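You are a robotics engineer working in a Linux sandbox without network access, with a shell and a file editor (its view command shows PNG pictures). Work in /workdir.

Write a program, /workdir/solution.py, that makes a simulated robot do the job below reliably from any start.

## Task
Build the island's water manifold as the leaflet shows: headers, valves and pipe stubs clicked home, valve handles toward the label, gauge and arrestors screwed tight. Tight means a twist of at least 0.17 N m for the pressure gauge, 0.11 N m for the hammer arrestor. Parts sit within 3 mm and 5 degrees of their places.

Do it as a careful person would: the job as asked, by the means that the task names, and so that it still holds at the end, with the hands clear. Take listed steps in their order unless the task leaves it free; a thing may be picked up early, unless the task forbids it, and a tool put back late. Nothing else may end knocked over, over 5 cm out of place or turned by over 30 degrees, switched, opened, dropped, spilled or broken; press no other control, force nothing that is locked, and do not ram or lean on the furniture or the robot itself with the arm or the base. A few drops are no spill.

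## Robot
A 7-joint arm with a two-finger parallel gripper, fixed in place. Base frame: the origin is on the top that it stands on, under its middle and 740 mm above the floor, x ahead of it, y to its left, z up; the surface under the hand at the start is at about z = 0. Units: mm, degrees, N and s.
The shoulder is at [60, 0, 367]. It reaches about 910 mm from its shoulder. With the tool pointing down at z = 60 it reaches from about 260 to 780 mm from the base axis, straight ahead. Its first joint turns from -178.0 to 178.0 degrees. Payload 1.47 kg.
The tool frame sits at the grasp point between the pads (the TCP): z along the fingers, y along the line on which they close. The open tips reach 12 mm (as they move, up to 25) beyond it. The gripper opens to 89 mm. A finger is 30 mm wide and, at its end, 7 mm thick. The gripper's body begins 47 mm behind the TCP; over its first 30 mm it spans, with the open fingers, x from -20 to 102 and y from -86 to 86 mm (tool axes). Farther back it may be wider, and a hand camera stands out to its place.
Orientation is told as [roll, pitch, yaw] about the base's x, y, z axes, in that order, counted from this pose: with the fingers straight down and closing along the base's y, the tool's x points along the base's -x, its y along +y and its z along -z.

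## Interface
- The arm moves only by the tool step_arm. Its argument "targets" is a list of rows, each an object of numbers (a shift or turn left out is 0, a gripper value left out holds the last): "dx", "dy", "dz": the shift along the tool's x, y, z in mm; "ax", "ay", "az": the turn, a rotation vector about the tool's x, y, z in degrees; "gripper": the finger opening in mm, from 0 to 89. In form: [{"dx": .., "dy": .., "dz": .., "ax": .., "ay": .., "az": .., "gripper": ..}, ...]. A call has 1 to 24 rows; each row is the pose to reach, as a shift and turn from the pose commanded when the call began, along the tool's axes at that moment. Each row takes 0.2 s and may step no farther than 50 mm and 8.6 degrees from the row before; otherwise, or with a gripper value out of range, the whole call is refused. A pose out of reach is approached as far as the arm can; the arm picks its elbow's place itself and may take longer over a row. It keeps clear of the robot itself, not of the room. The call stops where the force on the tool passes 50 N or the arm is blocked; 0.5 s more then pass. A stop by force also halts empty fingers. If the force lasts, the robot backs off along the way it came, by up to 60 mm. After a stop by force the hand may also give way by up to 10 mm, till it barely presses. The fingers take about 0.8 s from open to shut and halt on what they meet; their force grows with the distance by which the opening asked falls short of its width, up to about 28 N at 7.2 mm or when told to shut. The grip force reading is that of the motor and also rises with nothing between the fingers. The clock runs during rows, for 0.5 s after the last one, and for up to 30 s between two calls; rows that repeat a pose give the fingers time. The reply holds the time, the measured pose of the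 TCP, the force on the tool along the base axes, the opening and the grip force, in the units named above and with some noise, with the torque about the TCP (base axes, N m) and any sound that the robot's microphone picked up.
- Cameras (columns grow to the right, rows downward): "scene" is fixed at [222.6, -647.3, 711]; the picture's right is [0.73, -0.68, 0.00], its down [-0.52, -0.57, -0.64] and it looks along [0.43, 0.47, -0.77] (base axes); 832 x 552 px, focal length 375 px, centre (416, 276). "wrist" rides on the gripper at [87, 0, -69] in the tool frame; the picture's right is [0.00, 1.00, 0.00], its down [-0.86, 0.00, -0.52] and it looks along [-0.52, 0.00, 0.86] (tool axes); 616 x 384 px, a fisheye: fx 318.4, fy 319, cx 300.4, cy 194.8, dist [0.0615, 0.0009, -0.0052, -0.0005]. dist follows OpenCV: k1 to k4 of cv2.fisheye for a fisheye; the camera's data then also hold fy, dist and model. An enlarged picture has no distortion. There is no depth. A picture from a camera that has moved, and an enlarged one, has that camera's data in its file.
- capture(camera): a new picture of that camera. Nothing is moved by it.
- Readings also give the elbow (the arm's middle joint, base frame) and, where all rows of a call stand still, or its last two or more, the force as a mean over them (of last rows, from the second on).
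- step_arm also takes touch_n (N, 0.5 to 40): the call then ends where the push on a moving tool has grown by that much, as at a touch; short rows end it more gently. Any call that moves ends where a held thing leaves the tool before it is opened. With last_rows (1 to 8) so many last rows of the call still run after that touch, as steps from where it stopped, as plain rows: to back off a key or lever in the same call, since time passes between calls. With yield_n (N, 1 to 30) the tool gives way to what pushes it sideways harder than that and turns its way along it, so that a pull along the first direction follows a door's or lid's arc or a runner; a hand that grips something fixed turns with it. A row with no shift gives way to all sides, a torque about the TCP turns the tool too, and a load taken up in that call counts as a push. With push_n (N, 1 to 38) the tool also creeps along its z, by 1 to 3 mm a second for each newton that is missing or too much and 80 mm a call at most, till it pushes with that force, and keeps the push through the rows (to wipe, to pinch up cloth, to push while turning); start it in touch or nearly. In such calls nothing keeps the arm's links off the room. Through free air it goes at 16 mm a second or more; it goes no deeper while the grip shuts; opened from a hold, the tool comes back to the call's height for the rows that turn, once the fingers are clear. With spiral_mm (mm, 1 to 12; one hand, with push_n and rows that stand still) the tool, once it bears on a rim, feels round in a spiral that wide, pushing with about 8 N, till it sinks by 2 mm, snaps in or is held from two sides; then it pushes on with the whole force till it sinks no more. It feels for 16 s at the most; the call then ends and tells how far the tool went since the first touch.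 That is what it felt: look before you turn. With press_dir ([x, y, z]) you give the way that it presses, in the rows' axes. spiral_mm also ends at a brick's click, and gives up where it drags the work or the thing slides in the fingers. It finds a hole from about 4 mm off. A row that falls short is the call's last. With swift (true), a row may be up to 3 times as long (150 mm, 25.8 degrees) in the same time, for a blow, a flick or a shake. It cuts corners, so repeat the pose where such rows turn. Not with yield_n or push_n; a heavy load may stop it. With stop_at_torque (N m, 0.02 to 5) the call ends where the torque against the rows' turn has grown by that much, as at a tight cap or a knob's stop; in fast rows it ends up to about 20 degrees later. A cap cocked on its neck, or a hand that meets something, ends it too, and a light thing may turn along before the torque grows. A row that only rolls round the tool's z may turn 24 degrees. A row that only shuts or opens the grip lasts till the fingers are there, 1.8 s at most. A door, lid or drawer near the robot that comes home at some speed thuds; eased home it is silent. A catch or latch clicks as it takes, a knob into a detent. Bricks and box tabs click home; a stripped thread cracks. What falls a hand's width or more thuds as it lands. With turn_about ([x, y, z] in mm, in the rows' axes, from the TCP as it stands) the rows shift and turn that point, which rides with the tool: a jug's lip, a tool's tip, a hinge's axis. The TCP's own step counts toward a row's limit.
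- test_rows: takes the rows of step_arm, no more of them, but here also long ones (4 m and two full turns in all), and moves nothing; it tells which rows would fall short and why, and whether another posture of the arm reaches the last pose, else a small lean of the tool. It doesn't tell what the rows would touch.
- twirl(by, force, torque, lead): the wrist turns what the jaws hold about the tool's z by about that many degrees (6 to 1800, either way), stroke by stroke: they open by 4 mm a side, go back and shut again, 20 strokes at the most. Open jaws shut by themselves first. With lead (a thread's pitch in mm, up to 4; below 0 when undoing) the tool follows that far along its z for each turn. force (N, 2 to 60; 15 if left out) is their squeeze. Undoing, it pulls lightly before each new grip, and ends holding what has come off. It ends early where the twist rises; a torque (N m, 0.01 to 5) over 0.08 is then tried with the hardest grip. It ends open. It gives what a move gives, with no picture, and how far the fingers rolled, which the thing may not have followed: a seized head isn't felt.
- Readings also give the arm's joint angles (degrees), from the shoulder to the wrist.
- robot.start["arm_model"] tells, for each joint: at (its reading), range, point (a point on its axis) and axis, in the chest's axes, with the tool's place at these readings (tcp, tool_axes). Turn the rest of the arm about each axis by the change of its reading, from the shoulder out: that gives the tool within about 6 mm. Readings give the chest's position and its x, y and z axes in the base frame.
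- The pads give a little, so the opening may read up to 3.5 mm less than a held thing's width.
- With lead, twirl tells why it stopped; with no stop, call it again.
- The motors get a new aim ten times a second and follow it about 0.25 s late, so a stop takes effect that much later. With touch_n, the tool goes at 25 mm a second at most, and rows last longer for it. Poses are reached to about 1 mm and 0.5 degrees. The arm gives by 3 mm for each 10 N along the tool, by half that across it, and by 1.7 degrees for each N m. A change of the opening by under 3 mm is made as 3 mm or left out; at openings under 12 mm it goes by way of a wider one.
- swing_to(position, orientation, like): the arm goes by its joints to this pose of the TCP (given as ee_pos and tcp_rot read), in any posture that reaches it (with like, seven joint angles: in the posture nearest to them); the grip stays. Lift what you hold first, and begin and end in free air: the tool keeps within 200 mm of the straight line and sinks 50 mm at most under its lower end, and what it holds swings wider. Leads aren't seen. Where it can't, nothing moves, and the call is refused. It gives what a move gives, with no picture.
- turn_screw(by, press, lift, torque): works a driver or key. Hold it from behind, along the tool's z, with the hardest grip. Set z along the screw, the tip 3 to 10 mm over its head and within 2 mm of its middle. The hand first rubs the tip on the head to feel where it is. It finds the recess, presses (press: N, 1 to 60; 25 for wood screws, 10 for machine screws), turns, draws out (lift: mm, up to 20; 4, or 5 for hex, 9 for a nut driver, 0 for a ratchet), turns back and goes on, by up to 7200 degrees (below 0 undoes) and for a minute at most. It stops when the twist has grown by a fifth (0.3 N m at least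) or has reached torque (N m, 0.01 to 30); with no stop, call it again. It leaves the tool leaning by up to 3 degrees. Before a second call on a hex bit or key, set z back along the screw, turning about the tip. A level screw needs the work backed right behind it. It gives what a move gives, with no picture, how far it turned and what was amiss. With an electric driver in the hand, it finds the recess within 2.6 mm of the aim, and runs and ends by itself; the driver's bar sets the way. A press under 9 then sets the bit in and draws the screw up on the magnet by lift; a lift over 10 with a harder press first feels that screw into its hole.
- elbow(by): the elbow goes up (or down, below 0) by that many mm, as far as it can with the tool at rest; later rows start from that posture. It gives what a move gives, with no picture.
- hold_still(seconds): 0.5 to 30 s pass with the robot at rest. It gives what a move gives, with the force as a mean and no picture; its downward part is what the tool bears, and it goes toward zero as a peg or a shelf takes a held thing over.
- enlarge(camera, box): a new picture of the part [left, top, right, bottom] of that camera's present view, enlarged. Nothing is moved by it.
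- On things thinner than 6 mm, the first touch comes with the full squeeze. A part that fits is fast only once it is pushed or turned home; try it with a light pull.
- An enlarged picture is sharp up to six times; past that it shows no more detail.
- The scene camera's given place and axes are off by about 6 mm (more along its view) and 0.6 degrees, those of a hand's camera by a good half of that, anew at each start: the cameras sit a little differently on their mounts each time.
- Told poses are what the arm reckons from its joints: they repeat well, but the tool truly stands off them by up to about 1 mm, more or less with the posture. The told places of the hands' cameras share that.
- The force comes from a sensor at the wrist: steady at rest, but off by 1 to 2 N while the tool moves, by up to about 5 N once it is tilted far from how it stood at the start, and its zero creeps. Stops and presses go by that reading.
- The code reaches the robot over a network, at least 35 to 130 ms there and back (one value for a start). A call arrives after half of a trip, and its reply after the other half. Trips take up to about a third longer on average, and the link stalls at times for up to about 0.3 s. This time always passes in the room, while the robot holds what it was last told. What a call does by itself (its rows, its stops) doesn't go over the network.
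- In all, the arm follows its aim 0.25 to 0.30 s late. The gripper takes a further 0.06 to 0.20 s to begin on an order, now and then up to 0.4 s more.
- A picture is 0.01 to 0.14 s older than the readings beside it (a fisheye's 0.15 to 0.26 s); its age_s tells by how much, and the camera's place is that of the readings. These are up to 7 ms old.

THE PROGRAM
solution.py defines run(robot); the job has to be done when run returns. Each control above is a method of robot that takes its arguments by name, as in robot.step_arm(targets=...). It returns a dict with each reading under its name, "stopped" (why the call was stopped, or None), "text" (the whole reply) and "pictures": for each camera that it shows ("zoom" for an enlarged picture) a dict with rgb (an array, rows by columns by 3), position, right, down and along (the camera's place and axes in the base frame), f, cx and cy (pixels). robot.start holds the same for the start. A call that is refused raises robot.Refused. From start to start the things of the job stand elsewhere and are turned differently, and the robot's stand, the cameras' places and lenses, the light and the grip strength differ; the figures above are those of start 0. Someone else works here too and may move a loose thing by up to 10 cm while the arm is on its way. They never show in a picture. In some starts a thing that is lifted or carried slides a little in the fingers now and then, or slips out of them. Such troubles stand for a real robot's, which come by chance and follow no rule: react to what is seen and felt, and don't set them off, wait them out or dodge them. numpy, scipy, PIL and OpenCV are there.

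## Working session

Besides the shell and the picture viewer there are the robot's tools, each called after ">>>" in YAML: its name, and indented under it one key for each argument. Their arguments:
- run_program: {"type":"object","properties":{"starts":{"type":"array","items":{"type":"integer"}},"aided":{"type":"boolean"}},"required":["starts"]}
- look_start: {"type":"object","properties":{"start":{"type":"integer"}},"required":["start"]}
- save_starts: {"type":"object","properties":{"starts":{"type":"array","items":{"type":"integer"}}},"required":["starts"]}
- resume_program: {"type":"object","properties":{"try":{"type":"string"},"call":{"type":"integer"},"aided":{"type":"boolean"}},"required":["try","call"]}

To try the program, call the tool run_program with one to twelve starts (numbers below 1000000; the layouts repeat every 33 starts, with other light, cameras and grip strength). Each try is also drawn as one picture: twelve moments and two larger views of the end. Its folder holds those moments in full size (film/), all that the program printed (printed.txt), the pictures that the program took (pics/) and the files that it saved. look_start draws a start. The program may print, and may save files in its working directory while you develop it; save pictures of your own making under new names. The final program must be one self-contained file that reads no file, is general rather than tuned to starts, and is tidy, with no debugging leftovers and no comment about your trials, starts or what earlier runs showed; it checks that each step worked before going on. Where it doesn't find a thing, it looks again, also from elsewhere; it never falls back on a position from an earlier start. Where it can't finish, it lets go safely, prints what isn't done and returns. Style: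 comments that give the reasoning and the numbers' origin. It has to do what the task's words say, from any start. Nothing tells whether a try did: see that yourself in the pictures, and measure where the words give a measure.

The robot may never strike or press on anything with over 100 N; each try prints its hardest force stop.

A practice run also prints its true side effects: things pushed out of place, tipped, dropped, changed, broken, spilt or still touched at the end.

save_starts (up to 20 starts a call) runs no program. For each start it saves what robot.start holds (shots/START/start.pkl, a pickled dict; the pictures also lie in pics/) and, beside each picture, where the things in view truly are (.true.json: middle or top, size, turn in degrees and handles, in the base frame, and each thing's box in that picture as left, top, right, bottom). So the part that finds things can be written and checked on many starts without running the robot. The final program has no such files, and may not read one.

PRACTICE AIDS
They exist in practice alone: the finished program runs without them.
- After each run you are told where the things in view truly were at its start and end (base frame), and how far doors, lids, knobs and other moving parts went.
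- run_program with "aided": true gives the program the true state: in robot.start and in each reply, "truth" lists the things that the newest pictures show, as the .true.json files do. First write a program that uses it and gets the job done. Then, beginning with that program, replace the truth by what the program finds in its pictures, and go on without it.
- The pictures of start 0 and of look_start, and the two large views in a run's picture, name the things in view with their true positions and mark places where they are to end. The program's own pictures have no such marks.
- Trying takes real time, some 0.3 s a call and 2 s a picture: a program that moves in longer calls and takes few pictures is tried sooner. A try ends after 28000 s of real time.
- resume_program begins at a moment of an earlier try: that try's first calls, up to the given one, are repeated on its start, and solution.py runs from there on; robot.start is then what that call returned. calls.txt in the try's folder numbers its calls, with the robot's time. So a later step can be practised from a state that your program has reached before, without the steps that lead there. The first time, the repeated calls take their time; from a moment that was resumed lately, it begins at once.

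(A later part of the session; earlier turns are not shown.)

```bash
cd /workdir && wc -l src/*.py && cat src/05_debug.py src/10_geometry.py src/20_models.py
```

```text
    29 src/05_debug.py
   140 src/10_geometry.py
   171 src/20_models.py
   292 src/30_vision.py
   299 src/35_search.py
   106 src/40_kinematics.py
    84 src/45_grasps.py
   297 src/50_planning.py
   130 src/60_arm.py
   306 src/70_bench.py
   361 src/80_job.py
  2215 total
import numpy as np, pickle, time, traceback, os, resource  #DBG
_LOG = {}  #DBG
np.set_printoptions(precision=1, suppress=True, linewidth=200)  #DBG
def note(*a, to="log.txt"):  #DBG
    if to not in _LOG: _LOG[to] = open(to, "w")  #DBG
    print(*[f"{x:.2f}" if isinstance(x, float) else str(x) for x in a], file=_LOG[to], flush=True)  #DBG
_N = [0, None]  #DBG
def trace(arm, control, k, r):  #DBG
    o = {a: b for a, b in k.items() if a not in ("targets", "position", "orientation", "like", "seconds", "press_dir")}  #DBG
    x = {a: str(b)[:70] for a, b in r.items() if b and (a in ("stopped", "heard") or a.startswith("out of"))}  #DBG
    if control == "swing_to": _N[1] = pose(k["position"], Rotation.from_euler("xyz", k["orientation"], degrees=True).as_matrix()) @ FINGERS_DOWN  #DBG
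    elif control == "step_arm" and _N[1] is not None and not arm.stopped and "push_n" not in k:  #DBG
        row = k["targets"][-1]; _N[1] = _N[1] @ pose([row.get(a, 0) for a in ("dx", "dy", "dz")], Rotation.from_rotvec([row.get(a, 0) for a in ("ax", "ay", "az")], degrees=True).as_matrix())  #DBG
    elif control != "hold_still": _N[1] = arm.tool  #DBG
    note(r["t"], control, len(k.get("targets", "")) or "", o or "", arm.tool[:3, 3], "e", (arm.tool - (arm.tool if _N[1] is None else _N[1]))[:3, 3], "F", arm.force, "M", (arm.torque * 100).round(), "w", arm.width, "q", arm.joints.round().astype(int), x or "", to="trace.txt")  #DBG
    if x: note("   !", r["t"], control, o or "", x)  #DBG
    _N[0] = r["t"]  #DBG
def off(A, B):  #DBG
    return f"d={B[:3, 3] - A[:3, 3]} r={rotation_vector(B @ inverse(A))}"  #DBG
def record(tag, arm, views, kind, T, others, fitted, met):  #DBG
    number = lambda solids: next(i for i, k in enumerate(KINDS) if k.solids is solids)  #DBG
    pickle.dump(dict(tag=tag, t=_N[0], mount=arm.mount, grey=arm.grey, kind=KINDS.index(kind), T=T, fitted=fitted, met=met, others=[(number(s), P) for s, P in others], width=arm.width,  #DBG
                     views=[(np.array(v.picture["position"]), v.picture["f"], v.tool, getattr(v, "width", 89)) for v in views]), open("fits.pkl", "ab"))  #DBG
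def guarded(f):  #DBG
    def g(robot):  #DBG
        try: f(robot)  #DBG
        except Exception: note(traceback.format_exc()); print("CRASH", traceback.format_exc()[-300:])  #DBG
        note("END t", _N[0], "cpu", time.process_time(), "MB", resource.getrusage(0).ru_maxrss // 1024)  #DBG
    return g  #DBG
import functools
import itertools

import cv2
import numpy as np
from scipy.ndimage import distance_transform_edt, map_coordinates
from scipy.spatial import ConvexHull, cKDTree
from scipy.spatial.transform import Rotation

# ---------------------------------------------------------------------------------------------
# Poses (4 x 4 matrices; mm and degrees)
# ---------------------------------------------------------------------------------------------

X, Y, Z = np.eye(3)


def unit(v):
    v = np.asarray(v, float)
    return v / (np.linalg.norm(v, axis=-1, keepdims=True) + 1e-12)


def heading(degrees):
    """The level unit vector at this azimuth."""
    return np.array([np.cos(np.radians(degrees)), np.sin(np.radians(degrees)), 0.0])


def azimuth(v):
    return np.degrees(np.arctan2(v[1], v[0]))


def angle_between(a, b):
    return np.degrees(np.arccos(np.clip(unit(a) @ unit(b), -1, 1)))


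def pose(position=(0, 0, 0), rotation=np.eye(3)):
    T = np.eye(4)
    T[:3, :3], T[:3, 3] = rotation, position
    return T


def turn(axis, degrees, about=(0, 0, 0)):
    """The turn about a line through a point."""
    R = Rotation.from_rotvec(np.asarray(axis, float) * np.radians(degrees)).as_matrix()
    return pose(about - R @ about, R)


def frame(position, z, x):
    """The pose with this z axis, and its x axis as near to x as can be."""
    z = unit(z)
    x = unit(np.asarray(x, float) - z * (z @ x))
    return pose(position, np.column_stack([x, np.cross(z, x), z]))


def inverse(T):
    return pose(-T[:3, :3].T @ T[:3, 3], T[:3, :3].T)


def carry(T, points):
    return np.asarray(points, float) @ T[:3, :3].T + T[:3, 3]


def shifted(T, by):
    return pose(by) @ T


def rotation_vector(T):
    return Rotation.from_matrix(T[:3, :3]).as_rotvec(degrees=True)


def blend(A, B, share):
    """The pose that lies this share of the straight way from A to B."""
    step = inverse(A) @ B
    part = Rotation.from_rotvec(rotation_vector(step) * share, degrees=True).as_matrix()
    return A @ pose(step[:3, 3] * share, part)


def ramp(value, zero, one):
    """Rises from 0 to 1 as value goes from zero to one."""
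    return np.clip((value - zero) / (one - zero), 0, 1)


class Solid:
    """A convex piece of a thing, in one colour."""

    def __init__(self, colour, corners):
        self.colour = colour
        self.corners = np.asarray(corners, float)
        self.planes = np.unique(ConvexHull(self.corners).equations.round(4), axis=0)
        self.middle = (self.corners.min(0) + self.corners.max(0)) / 2
        self.radius = np.linalg.norm(self.corners - self.middle, axis=1).max()

    def outside(self, points):
        """How far each point lies outside the piece (a little too low off its edges)."""
        return (points @ self.planes[:, :3].T + self.planes[:, 3]).max(1)

    def surface(self, spacing):
        """Points all over the piece, about this far apart."""
        axes = [np.linspace(low, high, int((high - low) / spacing) + 2)
                for low, high in zip(self.corners.min(0), self.corners.max(0))]
        points = np.stack(np.meshgrid(*axes), -1).reshape(-1, 3)
        points = points[np.abs(self.outside(points)) < spacing / 2]
        for _ in range(2):
            gaps = points @ self.planes[:, :3].T + self.planes[:, 3]
            points = points - gaps.max(1)[:, None] * self.planes[gaps.argmax(1), :3]
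        return points

    def distance(self, origins, directions):
        """How far each ray goes till it enters the piece; inf where it misses."""
        origins, directions = np.broadcast_arrays(origins, directions)
        found = np.full(len(origins), np.inf)
        near = np.linalg.norm(np.cross(self.middle - origins, directions), axis=1) < self.radius
        slope = directions[near] @ self.planes[:, :3].T
        slope[np.abs(slope) < 1e-9] = 1e-9
        reach = -(origins[near] @ self.planes[:, :3].T + self.planes[:, 3]) / slope
        enter = np.where(slope < 0, reach, -np.inf).max(1)
        leave = np.where(slope > 0, reach, np.inf).min(1)
        found[near] = np.where((enter < leave) & (enter > 0), enter, np.inf)
        return found


def lathe(colour, profile, origin=(0, 0, 0), axis=Z, sides=24):
    """A turned piece from (height, radius) pairs."""
    a = np.arange(sides) * 2 * np.pi / sides
    rings = [np.column_stack([r * np.cos(a), r * np.sin(a), np.full(sides, h)]) for h, r in profile]
    return Solid(colour, carry(frame(origin, axis, np.roll(axis, 1)), np.vstack(rings)))


def box(colour, xs, ys, zs):
    return Solid(colour, list(itertools.product(xs, ys, zs)))


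def first_hit(bodies, origins, directions):
    """For each ray: the distance to the nearest piece of (solids, pose) pairs, and its number, or -1."""
    distances = [np.full(len(np.broadcast_arrays(origins, directions)[0]), np.inf)]
    for solids, T in bodies:
        own_origins, own_directions = carry(inverse(T), origins), directions @ T[:3, :3]
        distances += [solid.distance(own_origins, own_directions) for solid in solids]
    distances = np.array(distances)
    return distances.min(0), distances.argmin(0) - 1


# ---------------------------------------------------------------------------------------------
# The shapes of the things, measured from close pictures (mm)
# ---------------------------------------------------------------------------------------------

# Board frame: origin in the middle of its top, x along the headers toward their caps, y away from
# the ISLAND WATER label. The leaflet has the cold (blue) header next to that label, both brass
# inlets at the COLD and HOT tags, and the gauge on the cold header's outer port.
BOARD_TOP = 18
ROW = {"blue": -40.4, "red": 60.1}
CLIPS = {"blue": (-88, 96), "red": (-14, 96)}
PORTS = {"blue": (-123, -53), "red": (-53,)}
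SPIGOTS = {"blue": (5, 65, 125), "red": (65, 125)}
HEADER_MIDDLE = {"blue": -6, "red": 31}
HEADER_LENGTH = {"blue": 308, "red": 236}
CLIP_FLOOR = 3
TUBE_HEIGHT = 21  # of a header's axis over the foot of its collars
PORT_TOP, SPIGOT_TOP = 30, 41  # over that axis


def board_shape():
    solids = [box("wood", (-180, 180), (-108, 108), (-BOARD_TOP, 0)),
              box("white", (-75.3, 75.5), (-104, -79.8), (0, 0.3)),
              box("blue", (-138.3, -93), (-101.9, -81.9), (0, 0.3)),
              box("red", (-134, -89), (50.1, 70.1), (0, 0.3))]
    wall = ((27, 0), (27, 24), (23.5, 24), (20.5, 18), (20.5, 0))
    for colour, y in ROW.items():
        for x in CLIPS[colour]:
            ends = (x - 13.4, x + 13.4)
            solids.append(box("black", ends, (y - 27, y + 27), (0, 9.5)))
            solids += [Solid("black", [(end, y + side * b, h) for end in ends for b, h in wall])
                       for side in (-1, 1)]
    return solids


def header_shape(colour):
    """Origin on the tube's axis at half its length; x toward the cap, z along the spigots."""
    half, middle = HEADER_LENGTH[colour] / 2, HEADER_MIDDLE[colour]
    solids = [lathe("copper", [(12.6 - half, 14.2), (half - 10, 14.2)], axis=X),
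              lathe("copper", [(half - 10, 15.2), (half, 15.2)], axis=X),
              lathe("brass", [(-half, 11), (12.6 - half, 11)], axis=X)]
    solids += [box(colour, (x - middle - 7.7, x - middle + 7.7), (-19.8, 19.8), (-TUBE_HEIGHT, 18.5))
               for x in CLIPS[colour]]
    solids += [lathe("brass", [(8, 11.8), (PORT_TOP, 11.8)], (x - middle, 0, 0)) for x in PORTS[colour]]
    for x in SPIGOTS[colour]:
        foot = (x - middle, 0, 0)
        solids += [lathe("copper", [(8, 11), (19, 11), (22, 8)], foot),
                   lathe("copper", [(22, 7.9), (SPIGOT_TOP - 1.5, 7.9), (SPIGOT_TOP, 7)], foot)]
    return solids


def valve_shape(colour):
    """Origin in the middle; z along the bore, x toward the handle. Its two ends are alike."""
    cuff = np.array([(8.3, 12), (9.8, 13.15), (28.8, 13.15), (30, 12.2)])
    return [lathe(colour, cuff), lathe(colour, cuff * [-1, 1]),
            lathe("brass", [(-8.3, 11.4), (0, 12.3), (8.3, 11.4)]),
            lathe("brass", [(9, 3.9), (18.5, 3.9)], axis=X, sides=8),
            lathe(colour, [(-14, 2.6), (-12, 4.8), (12, 4.8), (14, 2.6)], (23, 0, 0), Y, sides=8)]


def stub_shape(colour):
    """Origin in the middle; z along the pipe."""
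    return [lathe(colour, [(-40, 8), (40, 8)])]


def arrestor_shape():
    """Origin in the middle; the thread is at the lower end of z."""
    return [lathe("copper", [(-29, 9), (-24, 12.5), (41, 12.5), (47, 10), (49, 6)]),
            lathe("brass", [(-38, 9.6), (-29, 9.6)]),
            lathe("brass", [(-49, 5), (-47.5, 6.4), (-38, 6.4)])]


def gauge_shape():
    """Origin in the middle; the thread is at the lower end of z, the dial at the upper."""
    return [lathe("black", [(2, 25), (19.5, 25)]),
            lathe("plain", [(19.5, 25.4), (25, 25.4)]),
            lathe("white", [(25, 25.4), (25.5, 25.4)]),
            lathe("brass", [(-14.5, 9), (2, 9)]),
            lathe("brass", [(-25.5, 5), (-24, 6.4), (-14.5, 6.4)])]


def leaflet_shape():
    """Origin under the middle of the sheet's lower edge; y toward the struts behind it."""
    return [Solid("white", [(x, y + d, z) for x in (-210, 210) for y, z in ((0, 0), (146, 265))
                            for d in (0, 3)]),
            box("white", (-210, 210), (0, 193), (0, 2)),
            Solid("plain", [(x, y, z) for x in (-130, 130) for y, z in ((6, 2), (120, 205), (190, 2))])]


class Kind:
    """A kind of thing: its shape, how many there are, and the ways in which it can rest.

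    A rest is its pose on a surface at z = 0, up to a shift on that surface and a turn about z.
    """

    def __init__(self, name, colour, count, solids, tips, rare_tips=(), foot=0):
        self.name, self.colour, self.count, self.solids = name, colour, count, solids
        self.corners = np.vstack([solid.corners for solid in solids])
        self.radius = np.linalg.norm(np.ptp(self.corners, axis=0)) / 2
        self.spacing = np.clip(self.radius / 40, 3, 6)
        self.round = name in ("gauge", "arrestor", "stub")  # turning it about its z changes nothing
        self.rests = [self.resting(tip, foot) for tip in tips] + [self.resting(tip) for tip in rare_tips]
        self.usual = len(tips)
        # The rests in which it may be set down on the way.
        self.perches = [self.resting(tip) for tip in {"header": [UPRIGHT, LYING, turn(X, -90)],
                                                      "gauge": [LYING, UPRIGHT], "stub": [UPRIGHT, LYING]}.get(name, tips[:1])]

    def __str__(self):
        return f"{self.colour} {self.name}".strip()

    def resting(self, tip, foot=0):
        return shifted(tip, Z * (foot - carry(tip, self.corners)[:, 2].min()))

    def points(self):
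        return np.vstack([solid.surface(self.spacing) for solid in self.solids])


UPRIGHT, LYING = np.eye(4), turn(X, 90)
END_OVER_END = turn(X, 180)  # leaves a valve or a stub as it was
BOARD = Kind("board", "", 1, board_shape(), [UPRIGHT])
LEAFLET = Kind("leaflet", "", 1, leaflet_shape(), [UPRIGHT])
PIPE_HOLDER = Kind("pipe holder", "", 1, [box("wood", (-125, 125), (-25, 25), (0, 30))], [UPRIGHT])
GAUGE_HOLDER = Kind("gauge holder", "", 1, [box("wood", (-100, 100), (-22, 22), (0, 24))], [UPRIGHT])
# The gauge stands on its stem, lies on its dial, leans on stem and rim, or stands on its rim.
GAUGE = Kind("gauge", "", 1, gauge_shape(), [UPRIGHT, turn(X, 180)], [turn(X, 54.5), LYING])
ARRESTOR = Kind("arrestor", "", 2, arrestor_shape(), [LYING, UPRIGHT])
HEADERS, VALVES, STUBS = {}, {}, {}
for _colour, _places in SPIGOTS.items():
    HEADERS[_colour] = Kind("header", _colour, 1, header_shape(_colour), [UPRIGHT, LYING, turn(X, -90)])
    # A valve rolls till the end of its handle's bar meets the bench, 3 degrees short of level.
    VALVES[_colour] = Kind("valve", _colour, len(_places), valve_shape(_colour),
                           [turn(Y, -3) @ LYING, UPRIGHT])
    # The floor of the holder's holes is 8 mm over the bench.
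    STUBS[_colour] = Kind("stub", _colour, len(_places), stub_shape(_colour), [UPRIGHT],
                          [LYING, UPRIGHT], foot=8)
# Large things come first, since they hide, or look in part like, the small ones.
KINDS = [BOARD, LEAFLET, *HEADERS.values(), PIPE_HOLDER, GAUGE_HOLDER, *VALVES.values(),
         *STUBS.values(), ARRESTOR, GAUGE]


def fingertip(width):
    """How far the tips reach past the TCP: they ride on 55 mm links, 12 mm out when fully open."""
    return np.sqrt(55 ** 2 - (width / 2 - 9) ** 2) - 30


@functools.cache
def finger_shapes(width):
    """Both fingers and their links in the tool frame, at this opening."""
    inner, tip = width / 2, fingertip(width)
    swing = np.arcsin((inner - 9) / 55) + np.radians(25.5)
    knuckle = (35 + 57 * np.sin(swing), -91 + 57 * np.cos(swing))
    profiles = [[(inner, tip), (inner + 7, tip), (inner + 7, tip - 8), (inner, tip - 8)],
                [(inner, tip - 8), (inner + 11, tip - 8), (inner + 14, tip - 40), (inner, tip - 40)],
                [(inner + 2, tip - 40), (inner + 17, tip - 37), (inner + 33, tip - 56), knuckle,
                 (knuckle[0], knuckle[1] - 12), (42, -98), (12, -76)]]
    return [Solid("plain", [(x, side * y, z) for x in (-15, 15) for y, z in profile])
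            for profile in profiles for side in (-1, 1)]


# The gripper's body, its flange with the cable's plug, the box on its back, the camera on its arm.
HAND_BODY = [Solid("plain", [(sx * x, sy * y, z) for sx in (-1, 1) for sy in (-1, 1)
                             for x, y, z in ((22, 40, -47), (30, 51, -80), (37, 51, -150))]),
             box("plain", (-42, 42), (-58, 42), (-190, -150)),
             box("plain", (-56, -30), (-30, 30), (-122, -78)),
             Solid("plain", [(x, y, z) for y in (-24, 24) for x, z in (
                 (66, -78), (103, -55), (119, -82), (82, -106), (30, -160), (30, -135))])]
# The robot's own stand: plate, post under it, column and the pole at its back.
PLATE = box("plain", (-137, 137.5), (-131.5, 215.5), (68, 103))
STAND = [PLATE, lathe("plain", [(0, 92), (68, 92)]), lathe("plain", [(103, 66), (440, 66)], (60, 0, 0)),
         lathe("plain", [(103, 36), (900, 36)], (-100, 170, 0))]
```

```bash
cd /workdir && cat src/30_vision.py
```

```text
# ---------------------------------------------------------------------------------------------
# Seeing
# ---------------------------------------------------------------------------------------------

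MATERIALS = ["blue", "red", "copper", "brass", "wood", "white", "black"]


def colour_share(colour, rgb):
    """How much (0 to 1) white-balanced pixels look like this material.

    Measured hues: red -5 to 8, copper 12 to 26, brass 33 to 46, blue near 215. Wood shares the
    hue of brass, but its saturation stays under 0.5; the bench's stays under 0.2.
    """
    hsv = cv2.cvtColor(np.float32(rgb).reshape(1, -1, 3), cv2.COLOR_RGB2HSV).reshape(rgb.shape)
    hue, saturation, value = (hsv[..., 0] + 60) % 360 - 60, hsv[..., 1], hsv[..., 2]
    hues, saturations = {
        "blue": ((185, 200, 235, 250), (0.17, 0.35, 1.1, 1.2)),
        "red": ((-30, -15, 7, 12), (0.22, 0.42, 1.1, 1.2)),
        "copper": ((7, 12, 26, 31), (0.30, 0.50, 1.1, 1.2)),
        "brass": ((25, 31, 52, 62), (0.46, 0.58, 1.1, 1.2)),
        "wood": ((22, 28, 42, 52), (0.17, 0.27, 0.52, 0.62)),
        "grey": ((-99, -98, 398, 399), (-1, -0.9, 0.17, 0.28)),
    }[colour]
    return (ramp(hue, *hues[:2]) * ramp(hue, hues[3], hues[2])
            * ramp(saturation, *saturations[:2]) * ramp(saturation, saturations[3], saturations[2])
            * ramp(value, 12, 30))


def edge_share(colour, inside, outside):
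    """How much (0 to 1) a pair of colours looks like the rim of a piece of this material."""
    light_in, light_out = inside.mean(-1) + 4, outside.mean(-1) + 4
    if colour == "black":
        return ramp(light_in / light_out, 0.93, 0.7) * ramp(np.ptp(inside, axis=-1), 40, 22)
    if colour == "white":
        paler = ramp(inside.min(-1) / (outside.min(-1) + 4), 1.05, 1.3)
        return paler * colour_share("grey", inside)
    own, other = colour_share(colour, inside), colour_share(colour, outside)
    if colour in ("copper", "brass"):
        # Glare on metal is no rim, but metal in glare against a darker ground is one.
        other = np.maximum(other, ramp(light_out / light_in, 1.15, 1.5) * ramp(light_out, 170, 215))
        own = np.maximum(own, 0.5 * ramp(light_in, 205, 235))
    return np.clip(own - other, 0, 1)


class View:
    """A picture of the wrist camera, with its place corrected by the calibration."""

    def __init__(self, picture, tool, mount, grey, hiders):
        axes = np.column_stack([picture["right"], picture["down"], picture["along"]])
        self.told = pose(picture["position"], Rotation.from_matrix(axes).as_matrix())
        self.picture, self.tool = picture, tool
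        self.correct(mount)
        self.focal = np.array([picture["f"], picture.get("fy", picture["f"])])
        self.centre = np.array([picture["cx"], picture["cy"]]) - 0.5  # pixels count from a corner
        self.bend = picture.get("dist")
        self.rgb = np.float32(picture["rgb"] / grey)
        self.smooth = cv2.GaussianBlur(self.rgb, (0, 0), 0.8)
        self.size = np.array(self.rgb.shape[1::-1])
        self.hiders = list(hiders)  # (solids, pose) of the fingers and what else is in the way

    def correct(self, mount):
        """mount takes the camera from its told place to its true one, in the tool's frame."""
        self.pose = self.tool @ mount @ inverse(self.tool) @ self.told

    @property
    def eye(self):
        return self.pose[:3, 3]

    def bent(self, angle):
        """OpenCV's fisheye model: the factor by which it stretches an angle off the axis."""
        return np.polyval(np.r_[self.bend[::-1], 1], angle * angle)

    def pixels(self, points):
        own = (np.asarray(points, float) - self.eye) @ self.pose[:3, :3]
        if self.bend is None:
            return own[..., :2] / np.maximum(own[..., 2:], 1) * self.focal + self.centre
        off = np.hypot(own[..., 0], own[..., 1]) + 1e-9
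        angle = np.minimum(np.arctan2(off, own[..., 2]), 1.5)
        return own[..., :2] * (angle * self.bent(angle) / off)[..., None] * self.focal + self.centre

    def rays(self, pixels):
        flat = (np.asarray(pixels, float) - self.centre) / self.focal
        if self.bend is not None:
            off = np.linalg.norm(flat, axis=-1) + 1e-9
            angle = off
            for _ in range(6):
                angle = off / self.bent(angle)
            flat = flat * (np.tan(angle) / off)[..., None]
        return unit(np.concatenate([flat, np.ones_like(flat[..., :1])], -1)) @ self.pose[:3, :3].T

    def on_level(self, pixels, height):
        rays = self.rays(pixels)
        return self.eye + rays * ((height - self.eye[2]) / np.minimum(rays[..., 2:], -0.01))

    def shows(self, pixels, margin=3):
        return ((pixels >= margin) & (pixels < self.size - 1 - margin)).all(-1)

    def covered(self, bodies):
        """The pixels that these (solids, pose) pairs take up, found on a coarser grid."""
        columns, rows = (np.arange(1, size, 3) for size in self.size)
        rays = self.rays(np.stack(np.meshgrid(columns, rows), -1).reshape(-1, 2))
        hit = first_hit(bodies, self.eye, rays)[1].reshape(len(rows), -1) >= 0
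        return cv2.resize(np.uint8(hit), tuple(self.size), interpolation=cv2.INTER_NEAREST) > 0

    def maps(self):
        """For each material, how much each pixel shows it; NaN where the view is blocked.

        White and black count against their surroundings: by a factor of 1.35 and 1.6 in full.
        """
        maps = np.array([colour_share(material, self.smooth) for material in MATERIALS[:-2]]
                        + [np.log(self.smooth.min(-1) + 4) / np.log(1.35),
                           -np.log(self.smooth.max(-1) + 4) / np.log(1.6)], np.float32)
        maps[-2] = cv2.morphologyEx(maps[-2], cv2.MORPH_CLOSE, np.ones((5, 5)))  # bridges print
        maps[:, self.covered(self.hiders)] = maps[:, [0, -1]] = maps[:, :, [0, -1]] = np.nan
        return maps

    def unexplained(self):
        """The pixels in which a thing may yet be found: within reach, not seen at too flat a slant."""
        ground = self.on_level(np.moveaxis(np.indices(self.size[::-1])[::-1], 0, -1), 0)
        return (np.isfinite(self.maps[0]) & (np.linalg.norm(ground - self.eye, axis=-1) < 1.7 * self.eye[2])
                & (np.linalg.norm(ground[..., :2], axis=-1) < 1100) & (ground[..., 0] > -150))

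    def strike_out(self, things):
        """Takes the colours of these things out of the search. Things may lie on wood, though."""
        wood = [([solid for solid in thing.kind.solids if solid.colour == "wood"], thing.pose) for thing in things]
        rest = [([solid for solid in thing.kind.solids if solid.colour != "wood"], thing.pose) for thing in things]
        taken = self.covered(rest)
        self.maps[:-2, taken] *= 0
        self.maps[MATERIALS.index("wood"), self.covered(wood)] *= 0
        self.unexplained[taken] = False

    def colours(self, pixels):
        at = [pixels[..., 1], pixels[..., 0]]
        return np.stack([map_coordinates(self.smooth[..., c], at, order=1, mode="nearest")
                         for c in range(3)], -1)


class Outline:
    """The points of a thing's outline that a view should show, and where it does show them."""

    def __init__(self, view, solids, T, others=()):
        self.view = view
        bodies = [(solids, T)] + list(others) + view.hiders
        palette = np.array([solid.colour for group, _ in bodies for solid in group] + [""])
        to_camera = inverse(view.pose) @ T
        spacing = max(1.5, np.sqrt(sum(solid.radius for solid in solids)) / 7)
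        points, tangents, owners = [np.zeros((0, 3))], [np.zeros((0, 3))], [np.zeros(0, int)]
        for number, solid in enumerate(solids):
            own = carry(to_camera, solid.corners)
            if solid.colour == "plain" or own[:, 2].min() < 25:  # the picture cuts off what is nearer
                continue
            rim = solid.corners[cv2.convexHull(np.float32(own[:, :2] / own[:, 2:]),
                                               returnPoints=False)[:, 0]]
            sides = np.roll(rim, -1, 0) - rim
            ends = np.cumsum(np.linalg.norm(sides, axis=1))
            at = np.arange(spacing / 2, ends[-1], spacing)
            side = np.searchsorted(ends, at)
            points.append(rim[side] + sides[side] - unit(sides[side]) * (ends[side] - at)[:, None])
            tangents.append(unit(sides[side]))
            owners.append(np.full(len(at), number))
        points, tangents, owners = map(np.concatenate, (points, tangents, owners))
        world = carry(T, points)
        pixels = view.pixels(world)
        along = view.pixels(world + 0.2 * tangents @ T[:3, :3].T) - pixels
        normals = unit(along[:, ::-1] * [1, -1])
        depth = np.linalg.norm(world - view.eye, axis=1)
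        scale = view.focal[0] / depth  # pixels per mm
        nudge = normals * np.maximum(0.7 * scale, 1.0)[:, None]
        _, inner = first_hit(bodies, view.eye, view.rays(pixels - nudge))
        beyond, outer = first_hit(bodies, view.eye, view.rays(pixels + nudge))
        # An edge that runs along the line of sight is short in the picture, and counts less.
        weights = np.linalg.norm(along, axis=1) / (0.2 * scale)
        keep = ((inner == owners) & (beyond > depth - 1.5) & (palette[outer] != palette[owners])
                & view.shows(pixels) & (weights > 0.2))
        self.points, self.normals, self.scale = points[keep], normals[keep], scale[keep]
        self.weights, self.palette, self.expected = weights[keep], palette[owners[keep]], pixels[keep]
        self.found, self.strength = self.expected, np.zeros(keep.sum())

    def search(self, reach, lenient=False):
        """Looks across the outline, this many mm each way, for the rim of each piece."""
        if not len(self.points):
            return self
        half = max(3.0, reach * np.median(self.scale))
        step = max(0.5, half / 24)
        offsets = np.arange(-np.ceil(half / step), np.ceil(half / step) + 1) * step
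        gap = int(np.ceil(max(1.5, 0.35 * np.median(self.scale)) / step))
        wide = np.arange(-len(offsets) // 2 + 1 - gap, len(offsets) // 2 + 1 + gap) * step
        line = self.view.colours(self.expected[:, None] + wide[:, None] * self.normals[:, None])
        inside, outside = line[:, :-2 * gap], line[:, 2 * gap:]
        share = np.zeros(inside.shape[:2])
        for colour in set(self.palette):
            rows = self.palette == colour
            share[rows] = edge_share(colour, inside[rows], outside[rows])
        if lenient:
            # In glare or deep shade a material loses its colour, but its rim still shows as a change.
            change = np.linalg.norm(inside - outside, axis=2) / (inside + outside + 20).mean(2)
            share = np.maximum(share, 0.3 * ramp(change, 0.08, 0.25))
        slope = np.linalg.norm(np.gradient(line, axis=1), axis=2)[:, gap:-gap]
        merit = share * np.sqrt(slope) * np.exp(-0.5 * (offsets / half) ** 2)
        rows, best = np.arange(len(line)), merit.argmax(1)
        # The materials tell which rim it is; the steepest change of colour tells just where.
        window = np.clip(best[:, None] + np.arange(-gap, gap + 1), 0, len(offsets) - 1)
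        steep = slope[rows[:, None], window]
        steep = np.maximum(steep - 0.6 * steep.max(1, keepdims=True), 1e-9)
        offset = (offsets[window] * steep).sum(1) / steep.sum(1)
        self.found = self.expected + offset[:, None] * self.normals
        self.strength = ramp(share[rows, best], 0.1, 0.5) * self.view.shows(self.found)
        return self

    def misfit(self, T):
        """How far (mm) each point of the outline lies from the rim that was found."""
        off = self.view.pixels(carry(T, self.points)) - self.found
        return (off * self.normals).sum(1) / self.scale

    def matched(self, T):
        """How many of the outline's points have a rim at their place."""
        return (self.weights * self.strength * (np.abs(self.misfit(T)) < np.maximum(0.8, 1.3 / self.scale))).sum()

    def trust(self, T, tolerance):
        tolerance = np.maximum(tolerance, 0.5 / self.scale)
        return self.weights * self.strength / (1 + (self.misfit(T) / tolerance) ** 2)


def refine(outlines, place, doubts, tolerance, start):
    """Gauss-Newton on the numbers that place(numbers) turns into a pose; doubts are their priors."""
    def misfits(numbers):
        T = place(numbers)
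        return np.concatenate([outline.misfit(T) for outline in outlines])

    numbers = start.copy()
    for _ in range(3):
        slopes = np.column_stack([misfits(numbers + 0.01 * e) for e in np.eye(len(numbers))])
        now, T = misfits(numbers), place(numbers)
        slopes = (slopes - now[:, None]) / 0.01
        # Neighbouring points err together, so each is worth only a part of a measurement.
        trust = 0.5 * np.concatenate([outline.trust(T, tolerance) for outline in outlines])
        prior = 1 / np.asarray(doubts, float) ** 2
        numbers -= np.linalg.solve(slopes.T @ (slopes * trust[:, None]) + np.diag(prior),
                                   slopes.T @ (now * trust) + prior * numbers)
    return numbers


def support(outlines, T):
    """The share of the outline along which the pictures show a rim."""
    total = sum(outline.weights.sum() for outline in outlines)
    return sum(outline.matched(T) for outline in outlines) / total if total > 12 else 0.0


def converge(views, solids, place, doubts, reach, others, lenient=False):
    """Seeks the rims in ever narrower bands and refines. Returns the numbers and their support."""
    numbers = np.zeros(len(doubts))
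    for band in [reach] + [r for r in reach * 0.6 ** np.arange(8) if r > 1.5] + [1.5]:
        T = place(numbers)
        outlines = [Outline(view, solids, T, others).search(band, lenient) for view in views]
        numbers = refine(outlines, place, doubts, band / 4, numbers)
    return numbers, support(outlines, place(numbers))


def fit(views, solids, T, freedoms, reach, others=(), lenient=False):
    """Moves a model till its outline lies on the pictures' rims. Returns its pose and support.

    A freedom is (axis, point, doubt): a shift along the axis if point is None, else a turn.
    """
    def place(numbers):
        moved = T
        for (axis, point, _), number in zip(freedoms, numbers):
            moved = (pose(axis * number) if point is None else turn(axis, number, point)) @ moved
        return moved

    numbers, met = converge(views, solids, place, [doubt for _, _, doubt in freedoms], reach, others, lenient)
    return place(numbers), met


def calibrate(views, T, others):
    """Fits the board and the camera's true seat together. Returns both, and their support.

    The seat is off by some 3.5 mm and 0.35 degrees; the bench is level and near z = 0.
    """
    def mount(numbers):
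        return pose(numbers[:3], Rotation.from_rotvec(numbers[3:6], degrees=True).as_matrix())

    def place(numbers):
        for view in views:
            view.correct(mount(numbers))
        return pose(numbers[6:9]) @ turn(Z, numbers[9], T[:3, 3]) @ T

    T = frame((*T[:2, 3], BOARD_TOP), Z, T[:3, 0])
    numbers, met = converge(views, BOARD.solids, place, [3.5] * 3 + [0.35] * 3 + [10, 10, 0.3, 3], 8, others)
    return place(numbers), mount(numbers), met
```

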